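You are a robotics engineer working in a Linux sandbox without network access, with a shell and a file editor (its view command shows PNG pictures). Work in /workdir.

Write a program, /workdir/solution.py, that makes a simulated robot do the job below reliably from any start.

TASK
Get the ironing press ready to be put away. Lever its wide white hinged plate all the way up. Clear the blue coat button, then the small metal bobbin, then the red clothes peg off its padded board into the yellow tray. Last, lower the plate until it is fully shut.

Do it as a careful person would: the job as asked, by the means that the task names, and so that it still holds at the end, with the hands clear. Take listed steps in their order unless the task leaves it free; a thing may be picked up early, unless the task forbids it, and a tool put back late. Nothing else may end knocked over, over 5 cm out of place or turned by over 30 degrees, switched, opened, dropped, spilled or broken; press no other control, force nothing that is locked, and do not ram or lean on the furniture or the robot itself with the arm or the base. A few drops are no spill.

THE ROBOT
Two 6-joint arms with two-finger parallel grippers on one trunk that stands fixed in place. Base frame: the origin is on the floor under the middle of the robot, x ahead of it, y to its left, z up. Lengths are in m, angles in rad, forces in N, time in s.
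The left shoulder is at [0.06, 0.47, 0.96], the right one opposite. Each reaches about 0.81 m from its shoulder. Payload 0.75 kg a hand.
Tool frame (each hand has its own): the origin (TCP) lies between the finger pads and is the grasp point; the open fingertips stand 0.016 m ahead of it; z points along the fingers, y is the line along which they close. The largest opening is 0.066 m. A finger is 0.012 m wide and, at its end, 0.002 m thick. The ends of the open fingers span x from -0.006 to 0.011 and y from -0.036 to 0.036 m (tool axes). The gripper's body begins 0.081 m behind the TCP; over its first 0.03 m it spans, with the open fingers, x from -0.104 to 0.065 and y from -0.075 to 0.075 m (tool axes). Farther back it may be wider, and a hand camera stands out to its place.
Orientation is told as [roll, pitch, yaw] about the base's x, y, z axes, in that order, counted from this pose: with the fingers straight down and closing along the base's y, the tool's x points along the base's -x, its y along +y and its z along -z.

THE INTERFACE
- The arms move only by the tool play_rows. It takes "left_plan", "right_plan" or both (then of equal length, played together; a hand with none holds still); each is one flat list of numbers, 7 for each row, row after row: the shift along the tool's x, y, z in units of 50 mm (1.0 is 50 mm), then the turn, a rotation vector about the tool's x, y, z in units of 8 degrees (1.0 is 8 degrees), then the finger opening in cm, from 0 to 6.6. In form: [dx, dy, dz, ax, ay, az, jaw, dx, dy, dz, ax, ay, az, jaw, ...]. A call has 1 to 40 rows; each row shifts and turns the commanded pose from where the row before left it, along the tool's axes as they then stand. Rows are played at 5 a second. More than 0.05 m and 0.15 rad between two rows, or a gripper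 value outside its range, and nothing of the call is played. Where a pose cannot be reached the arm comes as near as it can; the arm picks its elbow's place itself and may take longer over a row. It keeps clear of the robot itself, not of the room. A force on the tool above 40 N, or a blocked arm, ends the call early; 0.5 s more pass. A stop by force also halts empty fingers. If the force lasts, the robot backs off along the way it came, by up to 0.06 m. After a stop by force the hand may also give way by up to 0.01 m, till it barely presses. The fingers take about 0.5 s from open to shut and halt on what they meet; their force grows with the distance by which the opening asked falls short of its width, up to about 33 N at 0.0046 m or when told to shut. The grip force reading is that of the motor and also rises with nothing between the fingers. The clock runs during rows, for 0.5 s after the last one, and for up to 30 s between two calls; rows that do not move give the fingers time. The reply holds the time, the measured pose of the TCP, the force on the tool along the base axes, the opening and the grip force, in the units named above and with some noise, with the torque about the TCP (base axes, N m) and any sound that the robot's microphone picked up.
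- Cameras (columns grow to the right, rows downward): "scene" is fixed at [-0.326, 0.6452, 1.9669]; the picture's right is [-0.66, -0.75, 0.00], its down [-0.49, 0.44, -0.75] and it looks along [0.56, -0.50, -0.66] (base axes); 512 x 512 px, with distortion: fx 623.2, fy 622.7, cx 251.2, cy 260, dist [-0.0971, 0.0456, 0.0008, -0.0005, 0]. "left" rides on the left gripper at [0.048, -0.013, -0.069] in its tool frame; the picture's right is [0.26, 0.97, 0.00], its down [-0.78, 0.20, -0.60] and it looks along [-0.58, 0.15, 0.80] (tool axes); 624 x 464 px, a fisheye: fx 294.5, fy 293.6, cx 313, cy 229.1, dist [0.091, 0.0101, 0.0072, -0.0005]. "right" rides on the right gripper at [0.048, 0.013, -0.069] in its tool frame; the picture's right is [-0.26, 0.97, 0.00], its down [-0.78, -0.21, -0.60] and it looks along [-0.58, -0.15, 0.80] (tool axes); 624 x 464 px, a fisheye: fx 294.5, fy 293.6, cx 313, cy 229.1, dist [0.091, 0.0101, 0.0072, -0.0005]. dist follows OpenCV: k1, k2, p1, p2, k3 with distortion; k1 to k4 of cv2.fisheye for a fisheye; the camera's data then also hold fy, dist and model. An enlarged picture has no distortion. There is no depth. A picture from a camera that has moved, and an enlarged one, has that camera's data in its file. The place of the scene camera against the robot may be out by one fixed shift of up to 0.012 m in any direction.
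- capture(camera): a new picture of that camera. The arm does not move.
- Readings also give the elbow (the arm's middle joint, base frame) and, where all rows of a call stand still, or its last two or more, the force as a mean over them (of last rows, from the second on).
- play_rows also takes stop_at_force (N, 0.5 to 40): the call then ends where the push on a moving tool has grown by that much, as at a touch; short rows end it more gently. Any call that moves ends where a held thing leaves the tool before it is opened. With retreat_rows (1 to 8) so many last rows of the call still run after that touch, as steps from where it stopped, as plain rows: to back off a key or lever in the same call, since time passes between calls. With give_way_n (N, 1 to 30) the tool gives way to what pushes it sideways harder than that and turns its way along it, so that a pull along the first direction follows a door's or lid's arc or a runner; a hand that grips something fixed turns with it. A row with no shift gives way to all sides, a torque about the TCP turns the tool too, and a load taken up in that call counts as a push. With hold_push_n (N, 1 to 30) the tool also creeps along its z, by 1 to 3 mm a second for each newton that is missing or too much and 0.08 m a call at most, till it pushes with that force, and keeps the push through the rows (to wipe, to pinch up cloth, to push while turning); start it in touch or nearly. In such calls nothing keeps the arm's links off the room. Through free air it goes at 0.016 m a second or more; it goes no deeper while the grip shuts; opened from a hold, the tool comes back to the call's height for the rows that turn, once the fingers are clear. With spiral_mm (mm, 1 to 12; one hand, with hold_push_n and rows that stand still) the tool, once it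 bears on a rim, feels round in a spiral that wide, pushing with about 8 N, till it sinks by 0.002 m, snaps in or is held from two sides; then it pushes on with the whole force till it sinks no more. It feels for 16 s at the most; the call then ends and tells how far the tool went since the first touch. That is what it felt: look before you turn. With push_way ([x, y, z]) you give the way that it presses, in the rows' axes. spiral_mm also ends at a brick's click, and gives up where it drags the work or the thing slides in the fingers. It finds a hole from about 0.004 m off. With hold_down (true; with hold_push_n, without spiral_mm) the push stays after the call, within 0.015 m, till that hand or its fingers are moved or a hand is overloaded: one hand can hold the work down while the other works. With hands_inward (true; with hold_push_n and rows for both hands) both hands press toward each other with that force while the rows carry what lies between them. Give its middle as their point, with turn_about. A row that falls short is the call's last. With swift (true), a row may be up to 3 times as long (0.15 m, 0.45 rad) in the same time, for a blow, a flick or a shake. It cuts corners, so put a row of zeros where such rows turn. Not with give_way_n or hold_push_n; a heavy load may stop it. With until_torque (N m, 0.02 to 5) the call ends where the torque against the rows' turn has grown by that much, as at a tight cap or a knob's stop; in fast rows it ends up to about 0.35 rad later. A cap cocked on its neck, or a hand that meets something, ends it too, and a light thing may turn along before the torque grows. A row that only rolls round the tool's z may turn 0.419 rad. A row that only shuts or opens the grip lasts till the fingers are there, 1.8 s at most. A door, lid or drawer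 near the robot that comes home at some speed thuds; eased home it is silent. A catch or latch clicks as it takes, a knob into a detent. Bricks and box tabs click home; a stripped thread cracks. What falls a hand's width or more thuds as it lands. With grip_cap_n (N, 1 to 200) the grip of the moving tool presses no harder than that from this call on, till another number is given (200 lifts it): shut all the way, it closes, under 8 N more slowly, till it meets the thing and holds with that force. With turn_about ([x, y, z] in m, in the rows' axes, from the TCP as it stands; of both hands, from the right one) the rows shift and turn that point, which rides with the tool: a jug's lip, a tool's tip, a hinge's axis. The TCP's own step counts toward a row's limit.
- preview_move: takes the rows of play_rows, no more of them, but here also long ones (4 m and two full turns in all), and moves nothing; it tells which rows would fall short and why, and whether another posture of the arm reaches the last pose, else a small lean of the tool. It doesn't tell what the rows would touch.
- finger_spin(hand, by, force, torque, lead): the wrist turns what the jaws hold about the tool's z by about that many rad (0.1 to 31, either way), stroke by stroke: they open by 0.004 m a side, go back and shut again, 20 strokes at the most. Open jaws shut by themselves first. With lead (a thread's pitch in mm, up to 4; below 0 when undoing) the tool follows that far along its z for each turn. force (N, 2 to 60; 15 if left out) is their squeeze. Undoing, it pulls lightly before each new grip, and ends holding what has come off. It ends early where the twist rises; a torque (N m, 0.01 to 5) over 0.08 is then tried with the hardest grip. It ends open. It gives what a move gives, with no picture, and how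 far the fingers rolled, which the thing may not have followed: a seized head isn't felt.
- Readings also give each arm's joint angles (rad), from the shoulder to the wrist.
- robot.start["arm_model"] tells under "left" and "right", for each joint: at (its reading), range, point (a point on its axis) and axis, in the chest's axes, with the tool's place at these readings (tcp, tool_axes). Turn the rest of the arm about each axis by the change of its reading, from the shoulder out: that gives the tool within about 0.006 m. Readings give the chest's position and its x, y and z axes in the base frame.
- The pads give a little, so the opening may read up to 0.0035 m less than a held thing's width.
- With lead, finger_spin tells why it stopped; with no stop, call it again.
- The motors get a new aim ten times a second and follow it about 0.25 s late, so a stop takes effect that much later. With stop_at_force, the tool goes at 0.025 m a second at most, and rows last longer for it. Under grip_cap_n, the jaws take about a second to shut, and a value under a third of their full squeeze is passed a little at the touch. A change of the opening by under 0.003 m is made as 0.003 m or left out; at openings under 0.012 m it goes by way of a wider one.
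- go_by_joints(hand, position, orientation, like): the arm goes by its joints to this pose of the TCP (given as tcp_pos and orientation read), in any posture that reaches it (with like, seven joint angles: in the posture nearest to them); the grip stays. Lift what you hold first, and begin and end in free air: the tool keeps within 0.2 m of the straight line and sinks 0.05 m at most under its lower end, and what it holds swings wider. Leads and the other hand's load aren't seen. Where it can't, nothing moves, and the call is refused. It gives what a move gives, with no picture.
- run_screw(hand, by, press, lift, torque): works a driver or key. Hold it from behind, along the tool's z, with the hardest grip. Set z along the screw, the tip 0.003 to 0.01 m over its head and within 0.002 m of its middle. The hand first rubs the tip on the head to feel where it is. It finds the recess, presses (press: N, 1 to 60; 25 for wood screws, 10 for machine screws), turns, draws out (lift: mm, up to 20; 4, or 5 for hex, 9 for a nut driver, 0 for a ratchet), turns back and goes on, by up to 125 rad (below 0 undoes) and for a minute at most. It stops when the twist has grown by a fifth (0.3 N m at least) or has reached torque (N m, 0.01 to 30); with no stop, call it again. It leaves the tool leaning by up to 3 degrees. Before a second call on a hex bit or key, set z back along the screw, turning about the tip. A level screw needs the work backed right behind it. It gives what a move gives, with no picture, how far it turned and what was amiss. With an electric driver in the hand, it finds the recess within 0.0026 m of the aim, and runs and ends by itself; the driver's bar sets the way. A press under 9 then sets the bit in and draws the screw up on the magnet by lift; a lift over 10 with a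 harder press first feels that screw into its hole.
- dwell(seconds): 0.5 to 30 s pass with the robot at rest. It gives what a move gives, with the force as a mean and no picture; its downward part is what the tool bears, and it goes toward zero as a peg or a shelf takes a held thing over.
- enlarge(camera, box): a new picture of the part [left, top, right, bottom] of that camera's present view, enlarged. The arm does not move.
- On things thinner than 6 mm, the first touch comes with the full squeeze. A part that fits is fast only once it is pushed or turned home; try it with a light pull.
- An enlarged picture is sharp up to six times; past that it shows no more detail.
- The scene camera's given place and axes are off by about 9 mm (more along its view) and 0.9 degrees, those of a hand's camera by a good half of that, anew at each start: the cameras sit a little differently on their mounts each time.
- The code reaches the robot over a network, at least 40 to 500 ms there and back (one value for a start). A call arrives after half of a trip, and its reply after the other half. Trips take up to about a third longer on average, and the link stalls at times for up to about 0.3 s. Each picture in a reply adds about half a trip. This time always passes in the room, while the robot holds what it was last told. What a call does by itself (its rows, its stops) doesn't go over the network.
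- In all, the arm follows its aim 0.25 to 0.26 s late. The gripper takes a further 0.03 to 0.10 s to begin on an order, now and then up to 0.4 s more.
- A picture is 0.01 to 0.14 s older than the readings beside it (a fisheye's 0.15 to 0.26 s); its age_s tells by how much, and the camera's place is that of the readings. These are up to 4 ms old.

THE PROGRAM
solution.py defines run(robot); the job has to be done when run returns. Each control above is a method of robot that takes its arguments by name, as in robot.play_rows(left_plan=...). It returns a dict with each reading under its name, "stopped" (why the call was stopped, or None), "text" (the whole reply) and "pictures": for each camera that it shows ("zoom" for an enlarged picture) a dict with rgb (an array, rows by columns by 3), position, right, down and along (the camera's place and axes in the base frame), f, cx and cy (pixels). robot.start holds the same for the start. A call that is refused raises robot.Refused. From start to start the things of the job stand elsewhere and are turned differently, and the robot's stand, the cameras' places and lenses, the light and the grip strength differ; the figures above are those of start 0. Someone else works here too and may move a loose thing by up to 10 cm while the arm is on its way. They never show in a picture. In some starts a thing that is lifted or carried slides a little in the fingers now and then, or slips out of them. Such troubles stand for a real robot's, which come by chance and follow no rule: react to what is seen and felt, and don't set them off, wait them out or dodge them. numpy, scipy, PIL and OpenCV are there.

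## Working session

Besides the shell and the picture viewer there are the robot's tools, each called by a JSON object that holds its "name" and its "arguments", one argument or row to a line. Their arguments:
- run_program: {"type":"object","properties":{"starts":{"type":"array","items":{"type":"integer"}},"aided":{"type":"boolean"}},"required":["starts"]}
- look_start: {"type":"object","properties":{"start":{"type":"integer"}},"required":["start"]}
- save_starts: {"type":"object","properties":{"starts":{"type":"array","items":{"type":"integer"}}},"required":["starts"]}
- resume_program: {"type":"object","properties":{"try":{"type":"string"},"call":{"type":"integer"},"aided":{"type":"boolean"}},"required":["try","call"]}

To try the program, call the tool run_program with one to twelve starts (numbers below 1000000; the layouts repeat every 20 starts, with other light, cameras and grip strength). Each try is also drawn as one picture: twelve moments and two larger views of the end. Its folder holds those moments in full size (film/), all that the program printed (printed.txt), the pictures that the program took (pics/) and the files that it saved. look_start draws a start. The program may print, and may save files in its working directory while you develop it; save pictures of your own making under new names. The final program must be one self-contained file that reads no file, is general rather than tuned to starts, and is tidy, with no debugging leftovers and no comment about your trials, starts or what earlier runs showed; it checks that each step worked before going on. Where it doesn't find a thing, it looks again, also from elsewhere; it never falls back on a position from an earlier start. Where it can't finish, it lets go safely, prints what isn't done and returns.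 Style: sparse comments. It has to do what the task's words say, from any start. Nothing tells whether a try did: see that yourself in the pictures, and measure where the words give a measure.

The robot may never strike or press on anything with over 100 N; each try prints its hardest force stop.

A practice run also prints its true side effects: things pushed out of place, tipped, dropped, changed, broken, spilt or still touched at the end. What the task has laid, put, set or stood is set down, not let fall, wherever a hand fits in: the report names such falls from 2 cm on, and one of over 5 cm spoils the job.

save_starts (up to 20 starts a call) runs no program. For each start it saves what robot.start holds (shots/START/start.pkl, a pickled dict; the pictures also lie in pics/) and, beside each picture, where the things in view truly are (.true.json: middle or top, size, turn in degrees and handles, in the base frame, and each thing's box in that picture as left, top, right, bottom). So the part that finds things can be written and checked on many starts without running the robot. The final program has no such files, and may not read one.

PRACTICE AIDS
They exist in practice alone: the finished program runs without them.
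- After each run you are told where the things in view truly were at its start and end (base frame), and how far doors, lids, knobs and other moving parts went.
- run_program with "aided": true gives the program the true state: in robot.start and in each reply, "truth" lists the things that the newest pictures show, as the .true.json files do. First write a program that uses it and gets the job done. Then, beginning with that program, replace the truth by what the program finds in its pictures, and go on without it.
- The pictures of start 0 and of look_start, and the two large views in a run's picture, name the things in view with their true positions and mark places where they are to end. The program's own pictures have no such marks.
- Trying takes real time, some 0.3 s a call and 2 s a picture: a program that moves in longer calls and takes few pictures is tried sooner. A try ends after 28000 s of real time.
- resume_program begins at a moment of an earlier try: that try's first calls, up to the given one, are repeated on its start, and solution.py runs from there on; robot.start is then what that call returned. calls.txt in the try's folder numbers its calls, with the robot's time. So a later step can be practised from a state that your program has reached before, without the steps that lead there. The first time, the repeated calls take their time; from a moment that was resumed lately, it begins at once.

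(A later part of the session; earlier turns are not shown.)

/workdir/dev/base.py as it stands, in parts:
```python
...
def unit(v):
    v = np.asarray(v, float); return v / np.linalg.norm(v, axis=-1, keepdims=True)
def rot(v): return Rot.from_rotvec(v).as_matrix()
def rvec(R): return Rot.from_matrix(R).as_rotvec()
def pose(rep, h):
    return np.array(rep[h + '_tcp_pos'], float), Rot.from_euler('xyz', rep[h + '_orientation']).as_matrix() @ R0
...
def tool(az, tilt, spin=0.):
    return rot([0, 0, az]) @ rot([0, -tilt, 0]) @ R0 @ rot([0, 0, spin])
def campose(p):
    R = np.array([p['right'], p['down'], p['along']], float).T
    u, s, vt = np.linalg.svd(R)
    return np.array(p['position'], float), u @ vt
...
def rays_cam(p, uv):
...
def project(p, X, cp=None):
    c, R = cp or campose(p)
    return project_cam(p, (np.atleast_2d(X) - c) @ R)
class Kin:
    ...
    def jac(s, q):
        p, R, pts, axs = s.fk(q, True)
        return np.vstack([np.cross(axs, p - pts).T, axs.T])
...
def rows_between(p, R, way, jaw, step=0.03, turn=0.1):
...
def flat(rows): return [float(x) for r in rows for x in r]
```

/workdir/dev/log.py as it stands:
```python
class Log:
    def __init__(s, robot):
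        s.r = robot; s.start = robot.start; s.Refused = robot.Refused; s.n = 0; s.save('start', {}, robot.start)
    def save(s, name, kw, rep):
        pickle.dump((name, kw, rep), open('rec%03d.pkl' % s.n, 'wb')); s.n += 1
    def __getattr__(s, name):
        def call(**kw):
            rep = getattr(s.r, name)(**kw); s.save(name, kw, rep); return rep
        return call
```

View /workdir/pics/v.png

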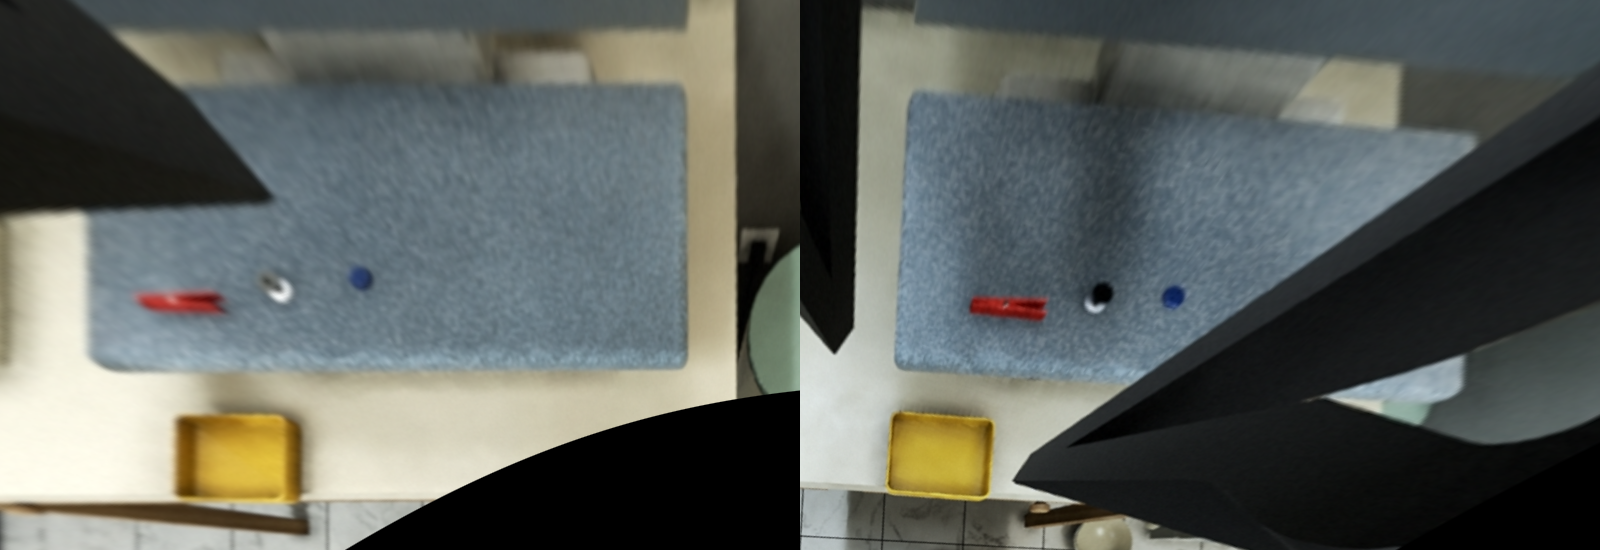

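```bash
cd /workdir; cat > dev/fit1.py <<'EOF'
import sys, glob; sys.path.insert(0,'/workdir/dev')
from base import *
from scipy.optimize import least_squares
from scipy.ndimage import map_coordinates, gaussian_filter1d
np.set_printoptions(precision=1, suppress=True, linewidth=200)
def load(run):
    run=glob.glob('/workdir/runs/%s*'%run)[0]; out={}; last=None
    for f in sorted(glob.glob(run+'/rec*.pkl')):
        n,kw,r=pickle.load(open(f,'rb'))
        if 'left_tcp_pos' in r: last=r
        if n=='start': start=r
        if n=='capture' and kw['camera']!='scene':
            h=kw['camera']; out[int(f[-7:-4])]=dict(h=h,pic=r['pictures'][h],rep=last,truth={t['name']:t for t in r.get('truth',[])})
    return start,out
def cam(v,e):
    c,R=campose(v['pic']); p=pose(v['rep'],v['h'])[0]; W=rot(e[3:6])
    return p+e[:3]+W@(c-p), W@R
def board_edges(piv,g):
    x0=piv[0]-.32; x1=x0+g[0]; y0=piv[1]-.3; y1=piv[1]+.3; r=g[1]; zt=.885-r; zb=.885-g[2]+r
    E=[]
    for a,b,n,N in (((x0+r,y0+.03),(x0+r,y1-.03),(-1,0),50),((x1-r,y0+.03),(x1-r,y1-.03),(1,0),50),((x0+.03,y0+r),(x1-.03,y0+r),(0,-1),20),((x0+.03,y1-r),(x1-.03,y1-r),(0,1),20)):
        t=np.linspace(0,1,N)[:,None]; xy=np.array(a)*(1-t)+np.array(b)*t
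        d=unit(np.r_[np.array(b)-a,0]); E.append((xy,d,np.r_[n,0.],zt,zb,r))
    return E
def sil(E,c):
    P=[];N=[]
    for xy,d,n,zt,zb,r in E:
        z=zb if (c[:2]-xy[0])@n[:2]>0 else zt
        A=np.c_[xy,np.full(len(xy),z)]; m=unit(np.cross(d,A-c)); m*=np.sign(m@n)[:,None]
        P.append(A+r*m);N.append(m)
    return np.vstack(P),np.vstack(N)
def search(v,cp,P,N,rng):
    pic=v['pic']; uv=project(pic,P,cp); n=unit(project(pic,P+1e-4*N,cp)-uv); tg=n[:,::-1]*[1,-1]
    s=np.arange(-rng-6,rng+6.01,.5)
    im=pic['rgb'].astype(np.float32); prof=0
    for k in (-2,-1,0,1,2):
        xy=(uv[:,None]+s[None,:,None]*n[:,None]+k*tg[:,None]).astype(np.float32)
        prof=prof+cv2.remap(im,xy[...,0],xy[...,1],cv2.INTER_LINEAR)/5
    prof=gaussian_filter1d(prof,1.5,axis=1)
    blue=np.log((prof[...,2]+5)/(prof[...,0]+5)); R=prof[...,0]
    g=np.gradient(R,axis=1)
    ins=np.roll(blue,8,1); out=np.roll(blue,-8,1)
    ok=(ins>.1)&(out<.03)&(np.roll(prof[...,2],8,1)>50)&(np.roll(R,-8,1)>np.roll(R,8,1)+15)
    g=np.where(ok,g,0); g[:,:12]=0; g[:,-12:]=0
    k=g.argmax(1); good=(g.max(1)>2)&(((P-cp[0])@cp[1])[:,2]>0)
    return uv+s[k][:,None]*n,n,good
def blobs(v):
    im=cv2.GaussianBlur(v['pic']['rgb'].astype(np.float32),(0,0),.7)
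    m=(np.log((im[...,2]+8)/(im[...,0]+8))>.85)&(np.log((im[...,2]+8)/(im[...,1]+8))>.4)&(im[...,2]>35)
    n,l,st,c=cv2.connectedComponentsWithStats(m.astype(np.uint8))
    if n<2: return None
    k=1+st[1:,4].argmax()
    return c[k] if st[k,4]>15 else None
if __name__=='__main__':
    start,V=load(sys.argv[1]); ids=[int(a) for a in sys.argv[2].split(',')]
    piv=[t for t in start['truth'] if t['name']=='ironing press plate'][0]['pivot']
    g=np.array([.27,.01,.03]); E={i:np.zeros(6) for i in ids}; M={}
    B={i:blobs(V[i]) for i in ids}; bt=np.array(piv)+[-.24,.02,-.062]
    def res(i,e,g):
        v=V[i]; cp=cam(v,e); P,N=sil(board_edges(piv,g),cp[0]); q,n,good=M[i]
        r=((project(v['pic'],P,cp)-q)*n).sum(1)[good]
        if B[i] is not None: r=np.r_[r,np.tile(project(v['pic'],bt,cp)[0]-B[i],4)]
        return np.r_[r,e[:3]/.02,e[3:]/.1]
    for rng,sc in ((35,5),(20,2),(8,1),(4,.7),(4,.7)):
        for i in ids:
            cp=cam(V[i],E[i]); M[i]=search(V[i],cp,*sil(board_edges(piv,g),cp[0]),rng)
            E[i]=least_squares(lambda e:res(i,e,g),E[i],loss='cauchy',f_scale=sc,x_scale=.01).x
        if rng<=8:
            x=least_squares(lambda x:np.concatenate([res(i,x[3+6*k:9+6*k],x[:3]) for k,i in enumerate(ids)]),np.r_[g,np.concatenate([E[i] for i in ids])],loss='cauchy',f_scale=sc,x_scale=.01,max_nfev=15).x
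            g=x[:3]; E={i:x[3+6*k:9+6*k] for k,i in enumerate(ids)}; print('g',g*1000)
    for i in ids:
        r=res(i,E[i],g); R=pose(V[i]['rep'],V[i]['h'])[1]
        print(i,V[i]['h'][0],M[i][2].sum(),B[i] is not None,'med %.2f'%np.median(abs(r)),'base',E[i][:3]*1000,np.degrees(E[i][3:]),'tool',R.T@E[i][:3]*1000,np.degrees(R.T@E[i][3:]),np.array(V[i]['rep'][V[i]['h']+'_joint angles'])[[0,1,3,4,5,6]])
    pickle.dump((g,E),open('/workdir/dev/E_%s.pkl'%sys.argv[1],'wb'))
EOF
time python3 dev/fit1.py 003 4,6,25,27,29,31,33,35,37,40,42,44,49,51,54,58
```

```text
g [276.6  11.4  24.7]
g [271.   -0.9  16.6]
g [272.3  -0.1  17. ]
4 r 42 True med 0.55 base [-37.9  17.7 -20.5] [-2.8 -7.1 -2.5] tool [26.2 36.4 12.4] [ 6.8 -4.2  0.3] [ 0.8 -0.5  1.8 -0.1  1.5  0.2]
6 r 101 True med 0.47 base [-52.1 -22.5 -70.6] [  2.1 -13.7   1.4] tool [82.9 12.4 34.2] [  4.8 -12.4  -4.2] [ 1.1 -0.3  1.5 -0.2  1.5  0.5]
25 r 114 False med 0.33 base [ 5.7 -0.4  4.7] [-0.1  1.1 -0.4] tool [-6.3 -3.6 -1.7] [-0.3  1.   0.7] [ 0.8 -0.4  1.6 -0.1  1.4  0.2]
27 r 46 True med 0.35 base [  3.  -10.1  -2.9] [0.3 0.6 0.8] tool [  3.8 -10.    2. ] [-0.8  0.3 -0.6] [ 0.7  0.   1.7 -0.   1.3  0.1]
29 l 72 True med 0.24 base [-1.1  0.3  2.8] [-1.   0.1  3. ] tool [ 1.  -0.4 -2.8] [ 0.8 -0.5 -3. ] [ 0.6 -0.2  1.7 -0.   1.7  0. ]
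31 l 41 True med 0.17 base [-3.4  2.1  6.4] [-1.2  0.7  3. ] tool [ 2.8 -0.5 -7. ] [ 0.9 -0.2 -3.1] [ 0.7  0.1  1.7 -0.   1.2  0. ]
33 l 52 True med 0.33 base [-4.1 -0.9  7.6] [-1.5  1.1  3.9] tool [-0.5 -3.4 -8. ] [ 0.3 -0.2 -4.4] [ 0.8  0.3  1.5 -0.   1.   0. ]
35 l 54 True med 0.28 base [-4.1  0.6  8.4] [-1.6  1.4  3.6] tool [-0.4 -2.4 -9.1] [ 0.5 -0.1 -4.1] [ 0.8  0.3  1.4 -0.   1.   0. ]
37 l 46 True med 0.10 base [ 0.3 -2.1  9.2] [-2.7  0.7  3.2] tool [-5.8 -1.1 -7.4] [ 0.6 -1.4 -4. ] [ 0.8  0.3  1.4 -0.   0.9 -0. ]
40 l 49 True med 0.26 base [-4.1  1.4 10.8] [-1.5  1.7  3.5] tool [ -1.1  -1.9 -11.4] [ 0.6  0.1 -4.1] [ 0.8  0.4  1.3 -0.   1.  -0. ]
42 l 32 True med 0.30 base [-3.8  1.7  6. ] [-1.8  0.7  3.5] tool [ 1.6 -1.4 -7. ] [ 0.5 -0.7 -3.9] [ 0.7  0.5  1.2  0.   1.1 -0.1]
44 l 21 True med 0.20 base [-4.1 -2.7  3.2] [-1.2 -0.4  3.3] tool [ 0.1 -4.7 -3.5] [-0.6 -1.1 -3.3] [ 0.7  0.6  1.2  0.   1.  -0. ]
49 l 41 False med 0.37 base [-1.1 17.6 -6.7] [-3.3  0.2  3. ] tool [11.7 13.7  5.9] [ 2.6 -1.8 -3.2] [ 0.6  0.5  1.2  0.   1.3 -0. ]
51 l 38 False med 0.43 base [-1.6  5.8  1.2] [-0.7  0.4  3.4] tool [ 4.4  4.  -1.6] [ 0.5 -0.1 -3.4] [ 0.6  0.5  1.3  0.   1.3 -0. ]
54 l 15 True med 0.25 base [-12.7   1.8  25.3] [1.3 2.3 4.8] tool [  6.9  -6.  -26.9] [-0.5  2.7 -4.8] [ 0.6  0.   1.9 -0.   1.   0. ]
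58 l 73 True med 0.42 base [-0.9 -0.3  3.4] [-0.9  0.2  3. ] tool [ 0.6 -0.8 -3.4] [ 0.8 -0.4 -3. ] [ 0.5 -0.3  1.8  0.   1.7 -0.1]
real	0m28.912s
user	0m29.098s
sys	0m0.203s
```

```bash
cd /workdir; cat > dev/t4.py <<'EOF'
import sys, glob; sys.path.insert(0,'dev')
from base import *
np.set_printoptions(precision=2, suppress=True, linewidth=200)
s=pickle.load(open('shots/0/start.pkl','rb')); K=Kin(s,'left')
o=pickle.load(open(glob.glob('runs/004*')[0]+'/out.pkl','rb'))
dq=np.array([x[2]-x[3] for x in o]); W=np.array([np.r_[x[4],x[5]] for x in o])
tau=np.array([-K.jac(x[3]).T@w for x,w in zip(o,W)])
X=np.c_[dq,np.ones(len(dq))]
C=np.linalg.lstsq(X,tau,rcond=None)[0]; print(C.T); print('res',(tau-X@C).std(0),'std',tau.std(0))
print('cov eig of wrench'); u,sv,vt=np.linalg.svd((W-W.mean(0))*[1,1,1,10,10,10],full_matrices=False); print(sv/np.sqrt(len(W))); print(vt)
for j in range(6):
    r=[t for t,x in zip(tau,o) if x[0]==j]; print(j,np.array(r)[:,j])
EOF
python3 dev/t4.py
```

```text
[[ 67.86  10.29   0.65  20.89  23.97 -33.28  -0.14]
 [-13.24  72.52 152.28  -0.73  62.38   0.9    0.4 ]
 [-68.33 -20.05 352.84 -25.04 180.35   6.8    0.61]
 [ 39.96   3.4    2.34  14.4    8.18 -12.91  -0.09]
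 [-26.48 -56.14 142.84 -16.38 113.16  -1.15   0.25]
 [  1.95  -0.52   0.27   3.67  -2.52   3.19  -0.02]]
res [0.24 0.38 1.12 0.11 0.41 0.03] std [0.3  0.8  1.77 0.14 0.78 0.04]
cov eig of wrench
[4.54 2.91 1.89 0.96 0.55 0.26]
[[-0.55  0.45 -0.58 -0.24 -0.32 -0.  ]
 [-0.54  0.39  0.36  0.42  0.5  -0.01]
 [ 0.06 -0.3  -0.71  0.47  0.42 -0.01]
 [ 0.6   0.7  -0.15 -0.16  0.34  0.03]
 [-0.23 -0.27 -0.02 -0.71  0.59  0.18]
 [ 0.02  0.03  0.    0.14 -0.11  0.98]]
0 [ 0.36 -0.68 -0.2  -0.07 -0.53 -0.29 -0.45 -0.36 -0.06 -0.28  0.1   0.45  0.46  0.42  0.25  0.64  0.24 -0.07  0.6 ]
1 [ 0.87  0.05 -0.89 -0.48 -2.02 -1.64 -0.8  -1.87 -0.57 -1.32 -0.98 -0.3   0.36  0.73 -0.06  0.34  0.02  1.36  0.11]
2 [ 2.38 -1.18 -3.61 -5.   -4.4  -3.76 -4.39 -3.28 -4.64 -4.57 -0.33  0.25  2.04  2.45  3.39  3.    3.43  3.05  2.73]
3 [ 0.06  0.17  0.1   0.08 -0.02  0.17 -0.13  0.07 -0.1  -0.2   0.17 -0.05  0.03 -0.14 -0.05 -0.17  0.07 -0.1   0.34]
4 [ 1.52  0.05 -0.72 -0.54  0.17 -0.81  0.24 -0.66  0.02 -0.14  0.15  0.43  1.22  0.64  0.46  1.33  0.86  0.48  1.52]
5 [-0.01 -0.02  0.02 -0.11 -0.12  0.03 -0.11 -0.08  0.05 -0.07  0.02 -0.06 -0.04  0.03 -0.   -0.   -0.02 -0.04 -0.03]
```

```bash
cd /workdir && cat > dev/e4.py <<'EOF'
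np.set_printoptions(precision=0, suppress=True, linewidth=200)
D = np.radians
def hp(piv, th, dy, al, psi, back=0., sg=-1):
    a = D(th - 5); p = np.array(piv) + [-.366 * np.cos(a), dy, .366 * np.sin(a)]
    al = D(al); c = np.array([np.sin(al), 0, np.cos(al)]); r = np.array([np.cos(al), 0, -np.sin(al)])
    z = np.cos(D(psi)) * r + np.sin(D(psi)) * np.array([0, 1, 0]); y = sg * c
    return p - back * z, np.array([np.cross(y, z), y, z]).T
def run(robot):
    robot = Log(robot); rep = robot.start
    T = {t['name']: t for t in rep['truth']}
    piv = np.array(T['ironing press plate']['pivot'])
    cmd = {h: pose(rep, h) for h in ('left', 'right')}; jaws = {'left': 6.6, 'right': 6.6}
    def go(h, way, jaw=None, hold=0, step=.03, **kw):
        if jaw is not None: jaws[h] = jaw
        jaw = jaws[h]
        rows = rows_between(*cmd[h], way, jaw, step) + [[0] * 6 + [jaw]] * hold
        rep = robot.play_rows(**{h + '_plan': flat(rows)}, **kw)
        cmd[h] = way[-1]; p, R = pose(rep, h)
        ang = [t['now'] for t in rep['truth'] if t['name'] == 'ironing press plate']
        F = np.array(rep[h + '_contact_force'])
        print(robot.n - 1, 'err', (p - cmd[h][0]) * 1000, np.degrees(rvec(R @ cmd[h][1].T)), 'F', F, round(np.linalg.norm(F)), 'w', rep[h + '_width'], 'STOP' if rep['stopped'] else '', 'REACH' if 'out of reach' in rep['text'] else '', ang, np.round(rep[h + '_joint angles'], 2)[[1, 3, 4, 5]].tolist())
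        if rep['stopped'] or 'out of reach' in rep['text']: cmd[h] = p, R
        return rep, ang[0]
    dy = -.06
    go('right', [(np.array([0.25, -0.2, 1.2]), tool(D(35), D(30)))])
    for name, f in (('const', lambda t: (12, 28)), ('swing', lambda t: (42 - 32 * t, 10 + 22 * t))):
        print(name)
        P = lambda th, back=0: hp(piv, th, dy, *f(np.clip((th - 25) / 35, 0, 1)), back)
        if name == 'const':
            go('right', [P(25, .08)], jaw=5); go('right', [P(25)], step=.01)
            go('right', [cmd['right']], jaw=0, hold=5, grip_cap_n=15)
        else: go('right', [P(25)], step=.01)
        th = 25
        while th < 66:
            rep, ang = go('right', [P(t) for t in th + np.arange(1, 7) * .7]); th += 4.2
            if rep['stopped']: break
        th = ang
        while th > 26:
            n = max(th - 12, 22); rep, ang = go('right', [P(t) for t in np.linspace(th, n, 13)[1:]]); th = n
EOF
cat dev/base.py dev/log.py dev/e4.py > solution.py
```

```text
(no output)
```

{"name": "run_program", "arguments": {
  "starts": [0],
  "aided": true
}}

```text
start 0: the program ran to its end; ended at 44 s after 18 calls; force stops 2, the hardest at 40 N; side effects: press plate is still touched; picture: runs/005_start0/film.png
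truly, at the start (base frame, m): ironing press plate middle [0.59, 0.01, 0.998], turned to 25.0 degrees (shut 0.0, open 60.0); coat button middle [0.52, 0.03, 0.887], turned 90.0 degrees; battery tray middle [0.368, 0.245, 0.811], turned 89.0 degrees; empty bobbin middle [0.51, 0.11, 0.891], turned 90.0 degrees; clothes peg middle [0.495, 0.2, 0.89], turned 90.0 degrees; sewing machine stitch dial middle [0.548, 0.58, 1.0], turned to 0.0 degrees (shut 0.0, open 180.0); sewing machine handwheel middle [0.62, 0.518, 1.02], turned to 0.0 degrees (shut 0.0, open 360.0); red thread spool middle [0.64, 0.58, 1.106], turned 90.0 degrees; sewing machine run switch middle [0.547, 0.58, 0.905], turned to -0.0 degrees (shut 0.0, open 50.0); bobbin winder spindle middle [0.63, 0.7, 1.083], turned to 0.0 degrees (shut 0.0, open 360.0)
truly, at the end (base frame, m): ironing press plate middle [0.588, 0.01, 0.99], turned to 22.4 degrees (shut 0.0, open 60.0); coat button middle [0.52, 0.03, 0.887], turned 90.0 degrees; battery tray middle [0.368, 0.245, 0.811], turned 89.0 degrees; empty bobbin middle [0.51, 0.11, 0.891], turned 90.0 degrees; clothes peg middle [0.495, 0.2, 0.89], turned 90.0 degrees; ironing press heating shoe middle [0.571, 0.01, 0.964], turned to 0.5 degrees (shut -2.0, open 2.0); ironing press middle [0.62, 0.01, 0.875], turned -90.0 degrees; sewing machine stitch dial middle [0.548, 0.58, 1.0], turned to 0.0 degrees (shut 0.0, open 180.0); sewing machine handwheel middle [0.62, 0.518, 1.02], turned to 0.0 degrees (shut 0.0, open 360.0); red thread spool middle [0.64, 0.58, 1.106], turned 90.0 degrees; sewing machine run switch middle [0.547, 0.58, 0.905], turned to -0.0 degrees (shut 0.0, open 50.0); right sewing drawer middle [0.506, 0.05, 0.684], slid to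 0.0 (shut 0.0, open 0.32); bobbin winder spindle middle [0.63, 0.7, 1.083], turned to 0.0 degrees (shut 0.0, open 360.0)
truly, parts that move: ironing press plate turns from 0 (shut) to 60 (open) degrees: 25 at the start, 22.4 to 58 on the way, 22.4 at the end; sewing machine stitch dial turns from 0 (shut) to 180 (open) degrees: 0 at the start, 0 to 0 on the way, 0 at the end; sewing machine handwheel turns from 0 (shut) to 360 (open) degrees: 0 at the start, 0 to 0 on the way, 0 at the end; sewing machine run switch turns from 0 (shut) to 50 (open) degrees: -0 at the start, -0 to -0 on the way, -0 at the end; bobbin winder spindle turns from 0 (shut) to 360 (open) degrees: 0 at the start, 0 to 0 on the way, 0 at the end; ironing press heating shoe turns from -2 (shut) to 2 (open) degrees: 0.7 at the start, 0.5 to 1.1 on the way, 0.5 at the end; right sewing drawer slides from 0 (shut) to 320 (open) mm: 0 at the start, 0 to 0 on the way, 0 at the end
1 err [-2. -3. -4.] [-1.  0. -0.] F [ -3.  -9. -10.] 14 w 0.0659   [25.0] [-0.33, 1.54, -0.25, 1.49]
const
2 err [-0.  1.  2.] [-0. -0.  0.] F [-0.  3.  6.] 7 w 0.05   [25.0] [-0.05, 2.09, -1.84, 0.72]
3 err [-0. -2. -4.] [-1.  0.  0.] F [ -9. -11.   0.] 15 w 0.05   [25.0] [0.16, 1.89, -1.95, 0.6]
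4 err [ 0. -1. -3.] [-1. -0.  0.] F [ -8. -11.  -0.] 14 w 0.0157   [24.8] [0.16, 1.88, -1.95, 0.6]
5 err [ -7.   1. -28.] [-3.  2.  0.] F [-0.  1.  2.] 3 w 0.0151 STOP  [24.8] [0.16, 1.85, -1.83, 0.56]
swing
6 err [-0. -0. -4.] [-1. -0.  1.] F [ -3. -11. -10.] 15 w 0.0151   [24.5] [0.28, 1.39, -0.75, 0.97]
7 err [ -9.   1. -28.] [-2.  4. -1.] F [-14.  -4.  -6.] 15 w 0.0151   [24.6] [0.28, 1.39, -0.74, 0.96]
8 err [-13.   8. -42.] [-3.  5. -0.] F [-17.  -6. -14.] 23 w 0.0146   [26.7] [0.28, 1.38, -0.75, 0.9]
9 err [-13.  13. -42.] [-2.  5.  0.] F [-17.  -6. -16.] 24 w 0.0138   [30.9] [0.27, 1.36, -0.78, 0.83]
10 err [-12.  14. -37.] [-2.  4.  1.] F [-18.  -9. -18.] 27 w 0.0138   [35.8] [0.26, 1.32, -0.79, 0.75]
11 err [-12.  15. -32.] [-2.  4.  1.] F [-20. -12. -16.] 28 w 0.0135   [40.4] [0.26, 1.29, -0.79, 0.67]
12 err [-13.  15. -27.] [-2.  3.  1.] F [-23. -14. -21.] 34 w 0.0138   [45.0] [0.27, 1.24, -0.76, 0.59]
13 err [-13.  16. -23.] [-2.  3.  2.] F [-26. -17. -20.] 37 w 0.0138   [49.7] [0.29, 1.18, -0.69, 0.51]
14 err [-12.  16. -20.] [-1.  2.  2.] F [-28. -17. -18.] 37 w 0.0135   [54.0] [0.33, 1.1, -0.59, 0.43]
15 err [-13.  16. -19.] [-1.  2.  2.] F [12. 13. 12.] 22 w 0.0135 STOP  [58.0] [0.39, 0.96, -0.44, 0.44]
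16 err [ -0.  12. -16.] [-1.  0.  1.] F [18. 23.  2.] 29 w 0.0135   [43.5] [0.26, 1.26, -0.83, 0.64]
17 err [  1.   7. -11.] [-0. -1.  1.] F [18. 19. -3.] 27 w 0.0143   [32.7] [0.25, 1.36, -0.82, 0.83]
18 err [1. 2. 2.] [ 0. -1.  1.] F [12. 16.  5.] 21 w 0.0151   [22.4] [0.27, 1.45, -0.79, 0.92]
```

```bash
cd /workdir
cat > dev/e5.py <<'EOF'
np.set_printoptions(precision=0, suppress=True, linewidth=200)
D = np.radians
def hp(piv, th, dy, al, psi, back=0., sg=-1):
    a = D(th - 5); p = np.array(piv) + [-.366 * np.cos(a), dy, .366 * np.sin(a)]
    al = D(al); c = np.array([np.sin(al), 0, np.cos(al)]); r = np.array([np.cos(al), 0, -np.sin(al)])
    z = np.cos(D(psi)) * r + np.sin(D(psi)) * np.array([0, 1, 0]); y = sg * c
    return p - back * z, np.array([np.cross(y, z), y, z]).T
def run(robot):
    robot = Log(robot); rep = robot.start
    T = {t['name']: t for t in rep['truth']}
    piv = np.array(T['ironing press plate']['pivot'])
    cmd = {h: pose(rep, h) for h in ('left', 'right')}; jaws = {'left': 6.6, 'right': 6.6}
    def go(h, way, jaw=None, hold=2, step=.03, **kw):
        if jaw is not None: jaws[h] = jaw
        jaw = jaws[h]
        rows = rows_between(*cmd[h], way, jaw, step) + [[0] * 6 + [jaw]] * hold
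        rep = robot.play_rows(**{h + '_plan': flat(rows)}, **kw)
        cmd[h] = way[-1]; p, R = pose(rep, h)
        print(robot.n - 1, h, 'err', (p - cmd[h][0]) * 1000, 'w', rep[h + '_width'], 'STOP' if rep['stopped'] else '', 'REACH' if 'out of reach' in rep['text'] else '')
        if rep['stopped'] or 'out of reach' in rep['text']: cmd[h] = p, R
        return rep
    def shot(h):
        r = robot.capture(camera=h); print('  pic', robot.n - 1, h); return r['pictures'][h]
    def zoom(h, box):
        robot.enlarge(camera=h, box=[int(b) for b in box]); print('  zoom', robot.n - 1, h)
    go('right', [(np.array([0.36, -0.42, 1.0]), tool(D(90), D(55)))]); p = shot('right')
    c = project(p, [.45, -.2, 1.0])[0]; zoom('right', [c[0] - 130, max(0, c[1] - 130), c[0] + 130, max(0, c[1] - 130) + 260])
    go('right', [(np.array([0.36, -0.42, 0.90]), tool(D(90), D(55)))]); p = shot('right')
    c = project(p, [.46, -.29, .87])[0]; zoom('right', [c[0] - 130, max(0, c[1] - 130), c[0] + 130, max(0, c[1] - 130) + 260])
    go('left', [(np.array([0.36, 0.45, 0.95]), tool(D(0), D(0)))])
    go('left', [(np.array([0.42, 0.42, 0.87]), tool(D(0), D(-5)))])
    for j in (6.6, 4.5, 2.2, 0):
        go('left', [cmd['left']], jaw=j, hold=3); shot('left'); zoom('left', [190, 60, 440, 310])
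    go('left', [(np.array([0.30, 0.42, 1.05]), tool(D(0), D(0)))], jaw=3)
    go('left', [(np.array([0.30, 0.0, 1.0]), tool(D(-60), D(20)))]); shot('left')
    go('right', [(np.array([0.33, -0.35, 1.0]), tool(D(90), D(55)))])
    go('right', [(np.array([0.30, -0.13, 0.93]), tool(D(70), D(55)))]); p = shot('right')
    c = project(p, [.30, 0, 1.0])[0]; zoom('right', [c[0] - 70, max(0, c[1] - 70), c[0] + 70, max(0, c[1] - 70) + 140])
EOF
cat dev/base.py dev/log.py dev/e5.py > solution.py
```

```text
(no output)
```

{"name": "run_program", "arguments": {
  "starts": [0],
  "aided": true
}}

```text
start 0: the program ran to its end; ended at 34 s after 27 calls; force stops 0; side effects: none; picture: runs/006_start0/film.png
truly, at the start (base frame, m): ironing press plate middle [0.59, 0.01, 0.998], turned to 25.0 degrees (shut 0.0, open 60.0); coat button middle [0.52, 0.03, 0.887], turned 90.0 degrees; battery tray middle [0.368, 0.245, 0.811], turned 89.0 degrees; empty bobbin middle [0.51, 0.11, 0.891], turned 90.0 degrees; clothes peg middle [0.495, 0.2, 0.89], turned 90.0 degrees; sewing machine stitch dial middle [0.548, 0.58, 1.0], turned to 0.0 degrees (shut 0.0, open 180.0); sewing machine handwheel middle [0.62, 0.518, 1.02], turned to 0.0 degrees (shut 0.0, open 360.0); red thread spool middle [0.64, 0.58, 1.106], turned 90.0 degrees; sewing machine run switch middle [0.547, 0.58, 0.905], turned to -0.0 degrees (shut 0.0, open 50.0); bobbin winder spindle middle [0.63, 0.7, 1.083], turned to 0.0 degrees (shut 0.0, open 360.0)
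truly, at the end (base frame, m): ironing press plate middle [0.59, 0.01, 0.998], turned to 25.0 degrees (shut 0.0, open 60.0); coat button middle [0.52, 0.03, 0.887], turned 90.0 degrees; battery tray middle [0.368, 0.245, 0.811], turned 89.0 degrees; empty bobbin middle [0.51, 0.11, 0.891], turned 90.0 degrees; clothes peg middle [0.495, 0.2, 0.89], turned 90.0 degrees; ironing press heating shoe middle [0.572, 0.01, 0.973], turned to 0.7 degrees (shut -2.0, open 2.0); ironing press heat dial middle [0.477, 0.14, 0.834], turned to 0.0 degrees (shut 0.0, open 180.0); ironing press middle [0.62, 0.01, 0.875], turned -90.0 degrees; right sewing drawer middle [0.506, 0.05, 0.684], slid to 0.0 (shut 0.0, open 0.32)
truly, parts that move: ironing press plate turns from 0 (shut) to 60 (open) degrees: 25 at the start, 25 to 25 on the way, 25 at the end; sewing machine stitch dial turns from 0 (shut) to 180 (open) degrees: 0 at the start, 0 to 0 on the way, 0 at the end; sewing machine handwheel turns from 0 (shut) to 360 (open) degrees: 0 at the start, 0 to 0 on the way, 0 at the end; sewing machine run switch turns from 0 (shut) to 50 (open) degrees: -0 at the start, -0 to -0 on the way, -0 at the end; bobbin winder spindle turns from 0 (shut) to 360 (open) degrees: 0 at the start, 0 to 0 on the way, 0 at the end; spin dryer lid turns from 0 (shut) to 95 (open) degrees: -0 at the start, -0 to -0 on the way, -0 at the end; spin dryer switch turns from 0 (shut) to 50 (open) degrees: -0 at the start, -0 to -0 on the way, -0 at the end; ironing press heat dial turns from 0 (shut) to 180 (open) degrees: 0 at the start, 0 to 0 on the way, 0 at the end
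1 right err [-2. -1.  0.] w 0.0659  
  pic 2 right
  zoom 3 right
4 right err [ 1. -1.  3.] w 0.0659  
  pic 5 right
  zoom 6 right
7 left err [3. 0. 4.] w 0.0659  
8 left err [-2.  1.  1.] w 0.0659  
9 left err [-2.  1.  1.] w 0.0659  
  pic 10 left
  zoom 11 left
12 left err [-1.  0.  1.] w 0.0451  
  pic 13 left
  zoom 14 left
15 left err [-1. -0.  1.] w 0.0219  
  pic 16 left
  zoom 17 left
18 left err [-0. -1.  1.] w 0.0  
  pic 19 left
  zoom 20 left
21 left err [-2.  0. -7.] w 0.03  
22 left err [-0.  4. -5.] w 0.03  
  pic 23 left
24 right err [ 1. -3. -7.] w 0.0659  
25 right err [-2. -5. -2.] w 0.0659  
  pic 26 right
  zoom 27 right
```

```bash
cd /workdir; python3 - <<'EOF'
import pickle,cv2,numpy as np
ims=[]
for i in (3,6,27,11,17,20):
    r=pickle.load(open(f'runs/006_start0/rec{i:03d}.pkl','rb'))[2]; p=r['pictures']['zoom']
    ims.append(cv2.resize(p['rgb'],(500,500),interpolation=cv2.INTER_AREA)); print(i,p['rgb'].shape,p['f'],p['cx'],p['cy'])
cv2.imwrite('pics/v.png',np.vstack([np.hstack(ims[:3]),np.hstack(ims[3:])])[:,:,::-1])
EOF
```

```text
3 (624, 624, 3) 607.5 442.0 293.5
6 (624, 624, 3) 562.2 569.9 375.9
27 (624, 624, 3) 1084.4 -129.5 -18.1
11 (624, 624, 3) 644.8 306.4 429.1
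17 (624, 624, 3) 644.8 306.4 429.1
20 (624, 624, 3) 644.8 306.4 429.1
```

View /workdir/pics/v.png

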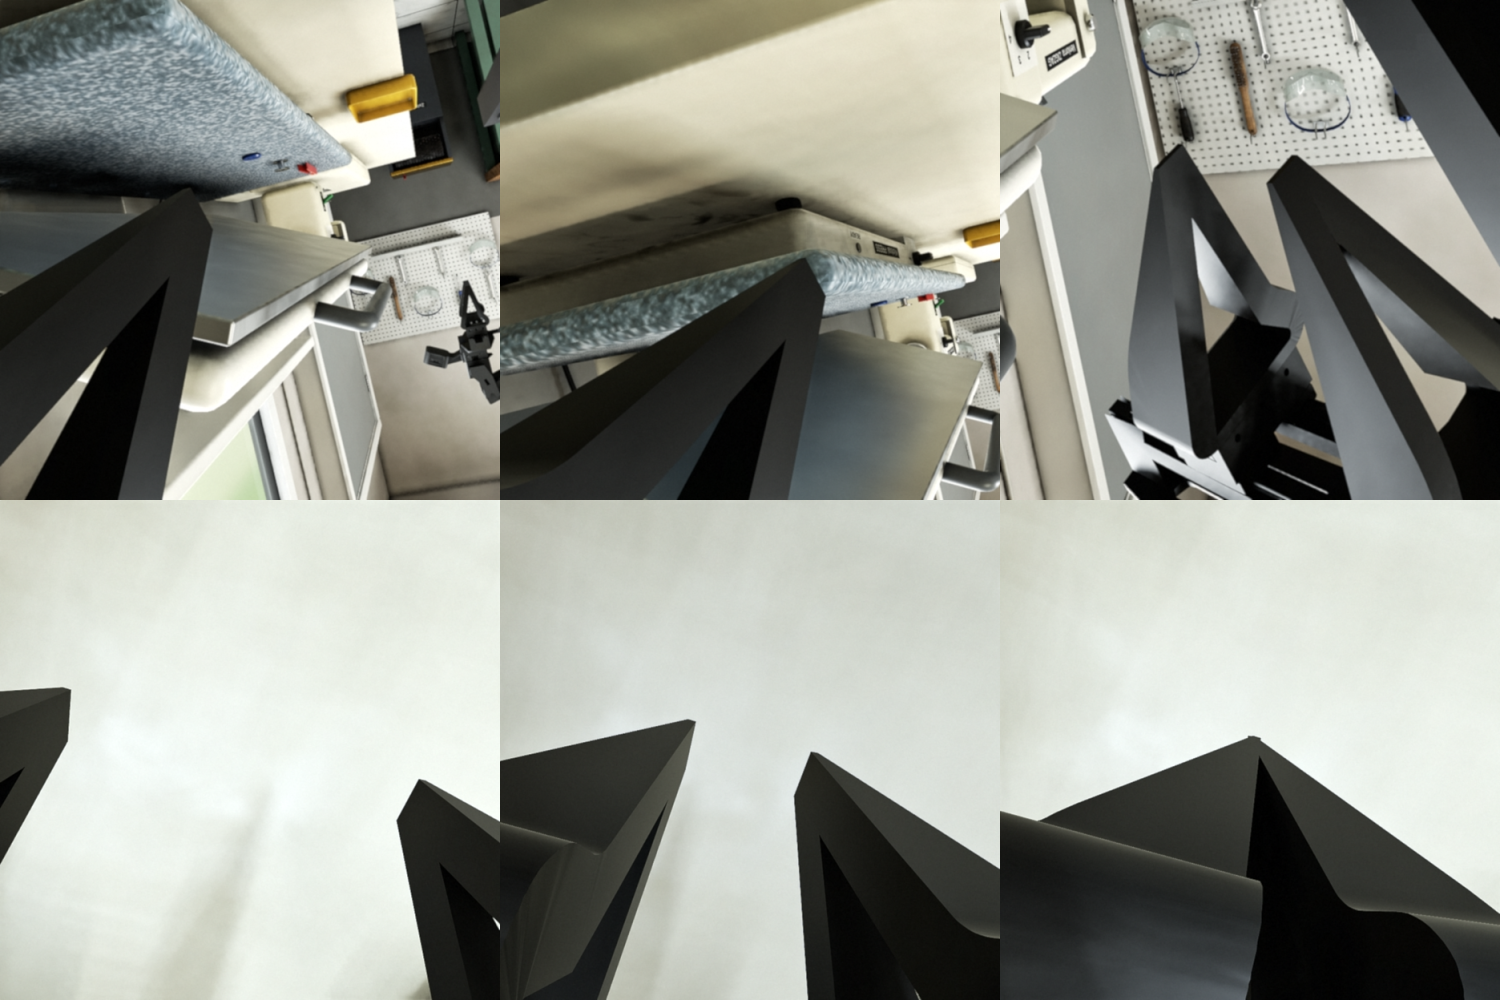

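```bash
cd /workdir; cat > dev/t5.py <<'EOF'
import sys; sys.path.insert(0,'dev')
from base import *
np.set_printoptions(precision=2, suppress=True, linewidth=200)
L=lambda i:pickle.load(open(f'runs/006_start0/rec{i:03d}.pkl','rb'))[2]
for i in (11,14,17,20):
    p=L(i)['pictures']['zoom']; rep=L(i-2); tp,tR=pose(rep,'left'); c,R=campose(p)
    g=cv2.cvtColor(p['rgb'],cv2.COLOR_RGB2GRAY); g=cv2.resize(g,None,fx=4,fy=4,interpolation=cv2.INTER_CUBIC)
    cs,_=cv2.findContours((g<135).astype(np.uint8),cv2.RETR_EXTERNAL,cv2.CHAIN_APPROX_NONE)
    print(i,rep['left_width'],'cam in tool',tR.T@(c-tp)*1000)
    for k in cs:
        if cv2.contourArea(k)<20000: continue
        a=(cv2.approxPolyDP(k,3,True)[:,0]+.5)/4-.5
        a=a[(a.min(1)>2)&(a.max(1)<620)]
        d=rays_cam(p,a)@R.T@tR; o=tR.T@(c-tp)
        for uv,dd in zip(a,d): print('   ',uv,'at z=16:',(o+dd*(.016-o[2])/dd[2])*1000)
print((tR.T@R).round(4).tolist())
EOF
python3 dev/t5.py
```

```text
11 0.0659 cam in tool [ 47.03 -12.57 -70.36]
    [522.38 348.12] at z=16: [ 8.19 31.6  16.  ]
    [494.62 400.38] at z=16: [-1.77 31.59 16.  ]
    [527.12 563.12] at z=16: [-35.85  54.23  16.  ]
    [535.38 609.38] at z=16: [-48.54  62.42  16.  ]
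    [535.88 616.38] at z=16: [-50.65  63.6   16.  ]
    [535.12 614.12] at z=16: [-50.   63.1  16. ]
    [529.88 614.88] at z=16: [-50.52  62.14  16.  ]
    [527.88 617.62] at z=16: [-51.48  62.15  16.  ]
    [528.62 619.38] at z=16: [-51.98  62.58  16.  ]
    [525.62 619.88] at z=16: [-52.3   62.03  16.  ]
    [524.12 617.88] at z=16: [-51.76  61.42  16.  ]
    [615.12 522.38] at z=16: [-21.34  65.01  16.  ]
    [616.12 521.12] at z=16: [-21.    65.01  16.  ]
    [531.62 350.38] at z=16: [ 8.19 33.14 16.  ]
    [ 87.12 236.12] at z=16: [  8.88 -33.67  16.  ]
    [ 75.88 233.38] at z=16: [  8.88 -35.18  16.  ]
    [ 83.88 300.88] at z=16: [ -1.03 -33.56  16.  ]
    [ 88.12 237.38] at z=16: [  8.74 -33.53  16.  ]
14 0.0451 cam in tool [ 46.98 -12.35 -70.42]
    [459.12 332.12] at z=16: [ 8.23 21.55 16.  ]
    [434.88 384.12] at z=16: [-1.37 21.47 16.  ]
    [434.62 386.88] at z=16: [-1.87 21.63 16.  ]
    [600.12 616.62] at z=16: [-47.21  77.31  16.  ]
    [608.62 606.62] at z=16: [-43.76  77.29  16.  ]
    [610.38 602.38] at z=16: [-42.42  76.91  16.  ]
    [608.62 600.38] at z=16: [-41.94  76.22  16.  ]
    [605.88 603.38] at z=16: [-42.96  76.18  16.  ]
    [603.88 603.12] at z=16: [-42.99  75.73  16.  ]
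    [603.12 606.88] at z=16: [-44.13  76.22  16.  ]
    [601.88 607.88] at z=16: [-44.5   76.14  16.  ]
    [601.12 606.62] at z=16: [-44.17  75.78  16.  ]
    [600.12 607.12] at z=16: [-44.37  75.66  16.  ]
    [600.12 609.62] at z=16: [-45.11  76.09  16.  ]
    [598.12 612.88] at z=16: [-46.19  76.24  16.  ]
    [586.88 589.88] at z=16: [-40.1   70.16  16.  ]
    [590.38 591.88] at z=16: [-40.48  71.17  16.  ]
    [591.12 590.62] at z=16: [-40.09  71.12  16.  ]
    [595.62 589.38] at z=16: [-39.5  71.8  16. ]
    [596.38 587.38] at z=16: [-38.9   71.63  16.  ]
    [598.12 586.62] at z=16: [-38.59  71.85  16.  ]
    [597.62 583.38] at z=16: [-37.72  71.24  16.  ]
    [605.88 592.12] at z=16: [-39.73  74.28  16.  ]
    [619.62 612.12] at z=16: [-44.79  80.5   16.  ]
    [617.88 610.88] at z=16: [-44.51  79.92  16.  ]
    [608.12 615.62] at z=16: [-46.47  78.77  16.  ]
    [604.12 615.88] at z=16: [-46.77  78.    16.  ]
    [602.62 619.62] at z=16: [-47.99  78.36  16.  ]
    [619.12 615.38] at z=16: [-45.79  80.99  16.  ]
    [468.62 334.12] at z=16: [ 8.28 23.06 16.  ]
    [162.88 255.38] at z=16: [  8.73 -23.01  16.  ]
    [152.62 252.88] at z=16: [  8.72 -24.43  16.  ]
    [154.88 318.88] at z=16: [ -1.36 -22.89  16.  ]
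    [163.62 259.12] at z=16: [  8.21 -22.83  16.  ]
17 0.0219 cam in tool [ 47.2  -12.41 -70.11]
    [387.38 314.12] at z=16: [ 8.46 10.06 16.  ]
    [366.38 369.12] at z=16: [-1.32  9.99 16.  ]
    [395.38 315.12] at z=16: [ 8.61 11.25 16.  ]
    [243.62 276.12] at z=16: [  8.87 -11.56  16.  ]
    [232.88 273.38] at z=16: [  8.88 -13.11  16.  ]
    [230.88 335.62] at z=16: [ -0.94 -11.52  16.  ]
20 0.0 cam in tool [ 47.07 -12.37 -70.33]
    [578.88 482.12] at z=16: [-14.    53.72  16.  ]
    [324.88 300.12] at z=16: [ 8.16  0.55 16.  ]
    [323.88 296.38] at z=16: [ 8.68  0.25 16.  ]
    [316.12 294.12] at z=16: [ 8.74 -0.93 16.  ]
    [309.62 294.12] at z=16: [ 8.49 -1.84 16.  ]
    [308.12 296.88] at z=16: [ 8.02 -1.94 16.  ]
    [ 97.12 377.38] at z=16: [-13.8  -30.54  16.  ]
    [ 46.38 400.38] at z=16: [-20.36 -38.18  16.  ]
[[0.2563, -0.7749, -0.5778], [0.9666, 0.2067, 0.1515], [0.002, -0.5973, 0.802]]
```

```bash
cd /workdir
cat > dev/t6.py <<'EOF'
import sys, json; sys.path.insert(0,'dev')
from base import *
np.set_printoptions(precision=2, suppress=True, linewidth=200)
for i in range(20):
    s=pickle.load(open(f'shots/{i}/start.pkl','rb')); im=s['pictures']['left']['rgb'].astype(float)
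    t={x['name']:x for x in json.load(open(f'shots/{i}/pics/000_left.true.json'))['things']}
    b=t['battery tray']['box']; cx,cy=(b[0]+b[2])//2,(b[1]+b[3])//2
    med=lambda x,y,r=4:np.median(im[max(0,y-r):y+r,max(0,x-r):x+r].reshape(-1,3),0)
    tray=med(cx,cy); table=med(b[2]+25,b[3]); 
    o=t.get('clothes peg',t.get('empty bobbin',{})).get('box')
    if not o: continue
    board=med((o[0]+o[2])//2,o[1]-10); L=lambda c:np.log([c[2]/c[0],c[1]/np.sqrt(c[0]*c[2])])
    print(i,'table',table,L(table),'board',board,L(board),'tray',tray)
# finger edge directions
L=lambda i:pickle.load(open(f'runs/006_start0/rec{i:03d}.pkl','rb'))[2]
from scipy.optimize import least_squares
data={}
for i in (11,14,17):
    p=L(i)['pictures']['zoom']; rep=L(i-2); tp,tR=pose(rep,'left'); c,R=campose(p); w=rep['left_width']
    g=cv2.cvtColor(p['rgb'],cv2.COLOR_RGB2GRAY)
    cs,_=cv2.findContours((g<135).astype(np.uint8),cv2.RETR_EXTERNAL,cv2.CHAIN_APPROX_NONE)
    o=tR.T@(c-tp)+[-.0011,.0008,-.0008]
    for k in cs:
        if cv2.contourArea(k)<2000: continue
        a=k[:,0].astype(float); a=a[(a.min(1)>2)&(a.max(1)<620)]; tip=a[a[:,1].argmin()]; sg=1 if tip[0]>312 else -1
        d=np.linalg.norm(a-tip,axis=1); ang=np.arctan2((a-tip)[:,0]*sg,(a-tip)[:,1])
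        for nm,sel in (('inner',(d>75)&(d<220)&(ang<.55)),('outer',(d>25)&(d<200)&(ang>.55))):
            if nm=='inner' and sg<0: sel=(d>75)&(d<220)&(ang<.8)
            if nm=='outer' and sg<0: sel=(d>25)&(d<200)&(ang>.8)
            data.setdefault((nm,sg),[]).append((o-[0,sg*w/2,0],rays_cam(p,a[sel])@R.T@tR))
for (nm,sg),v in data.items():
    def res(x):
        A=np.array([x[0],x[1],.016]); d=np.array([x[2],x[3],-1])
        return np.concatenate([r@unit(np.cross(A-o,d)) for o,r in v])*300
    r=least_squares(res,[0.003,0,0,0],loss='cauchy'); print(nm,sg,r.x[:2]*1000,r.x[2:].round(3).tolist(),np.median(abs(r.fun)))
EOF
python3 dev/t6.py
```

```text
1 table [206. 196. 171.] [-0.19  0.04] board [131.  140.  144.5] [0.1  0.02] tray [213.5 176.   52. ]
2 table [239.  233.5 213. ] [-0.12  0.03] board [164. 170. 171.] [0.04 0.02] tray [255. 220.  71.]
3 table [255. 255. 242.] [-0.05  0.03] board [175. 185. 188.] [0.07 0.02] tray [255.  247.5  81. ]
5 table [239. 231. 220.] [-0.08  0.01] board [146.5 150.  158. ] [ 0.08 -0.01] tray [255. 219.  79.]
7 table [231.  223.  200.5] [-0.14  0.04] board [145.5 156.  165. ] [0.13 0.01] tray [255.  214.5  64. ]
8 table [232.  228.5 209. ] [-0.1   0.04] board [153.  172.5 190. ] [0.22 0.01] tray [240.5 206.   60. ]
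10 table [221. 218. 202.] [-0.09  0.03] board [139. 154. 166.] [0.18 0.01] tray [225. 191.  56.]
11 table [236. 229. 208.] [-0.13  0.03] board [147. 152. 155.] [0.05 0.01] tray [223. 182.  48.]
12 table [194. 196. 181.] [-0.07  0.04] board [120. 133. 139.] [0.15 0.03] tray [197. 166.  46.]
13 table [206. 203. 185.] [-0.11  0.04] board [132.5 141.  147.5] [0.11 0.01] tray [217. 182.  52.]
14 table [252. 243. 221.] [-0.13  0.03] board [143.5 156.  163. ] [0.13 0.02] tray [225.  186.   50.5]
15 table [208. 201. 179.] [-0.15  0.04] board [134.  141.5 144. ] [0.07 0.02] tray [212. 174.  47.]
16 table [210. 199. 168.] [-0.22  0.06] board [150.5 156.5 153. ] [0.02 0.03] tray [233. 189.  50.]
17 table [201. 192. 175.] [-0.14  0.02] board [133. 146. 164.] [ 0.21 -0.01] tray [214. 179.  54.]
18 table [183. 173. 152.] [-0.19  0.04] board [115.5 127.  138. ] [0.18 0.01] tray [188. 154.  41.]
19 table [246. 231. 205.] [-0.18  0.03] board [172. 174. 178.] [ 0.03 -0.01] tray [255. 211.  61.]
inner 1 [-4.6   0.84] [-0.359, 0.099] 0.14550509249625204
outer 1 [5.28 6.8 ] [0.196, 0.465] 0.09143197664650332
inner -1 [-1.71  0.34] [-0.376, -0.106] 0.37070856198590285
outer -1 [8.26 0.56] [0.097, -0.661] 0.17463610525771228
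```

```bash
cd /workdir && cat > dev/e6.py <<'EOF'
D = np.radians
def run(robot):
    robot = Log(robot); rep = robot.start
    for h, p, az in (('left', [.25, .2, 1.2], -35), ('right', [.25, -.25, 1.2], 35)):
        rows = rows_between(*pose(rep, h), [(np.array(p), tool(D(az), D(35)))], 6.6) + [[0] * 6 + [6.6]] * 2
        rep = robot.play_rows(**{h + '_plan': flat(rows)})
    robot.capture(camera='left'); robot.capture(camera='right')
    rows = rows_between(*pose(rep, 'left'), [(np.array([.27, .25, 1.05]), tool(D(-40), D(0))), (np.array([.31, .25, .92]), tool(D(-40), D(-5)))], 4.5) + [[0] * 6 + [4.5]] * 2
    rep = robot.play_rows(left_plan=flat(rows))
    robot.capture(camera='left'); robot.enlarge(camera='left', box=[190, 60, 440, 310])
EOF
cat dev/base.py dev/log.py dev/e6.py > solution.py; cat > dev/t7.py <<'EOF'
exec(open('dev/t6.py').read().split("for i in range(20)")[0]); src=open('dev/t6.py').read(); exec(src[src.index('# finger edge'):src.index('for (nm,sg),v')])
for nm,A in (('inner',[-.0025,0,.016]),('outer',[.0075,.0015,.016])):
    def res(x):
        return np.concatenate([r@unit(np.cross(np.array(A)*[1,sg,1]-o,[x[0],sg*x[1],-1])) for sg in(1,-1) for o,r in data[nm,sg]])*300
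    r=least_squares(res,[0,0],loss='cauchy'); print(nm,r.x.round(3).tolist(),np.median(abs(r.fun)))
EOF
python3 dev/t7.py
```

```text
inner [-0.382, 0.098] 0.5055499189468728
outer [0.124, 0.584] 0.4281795790886007
```

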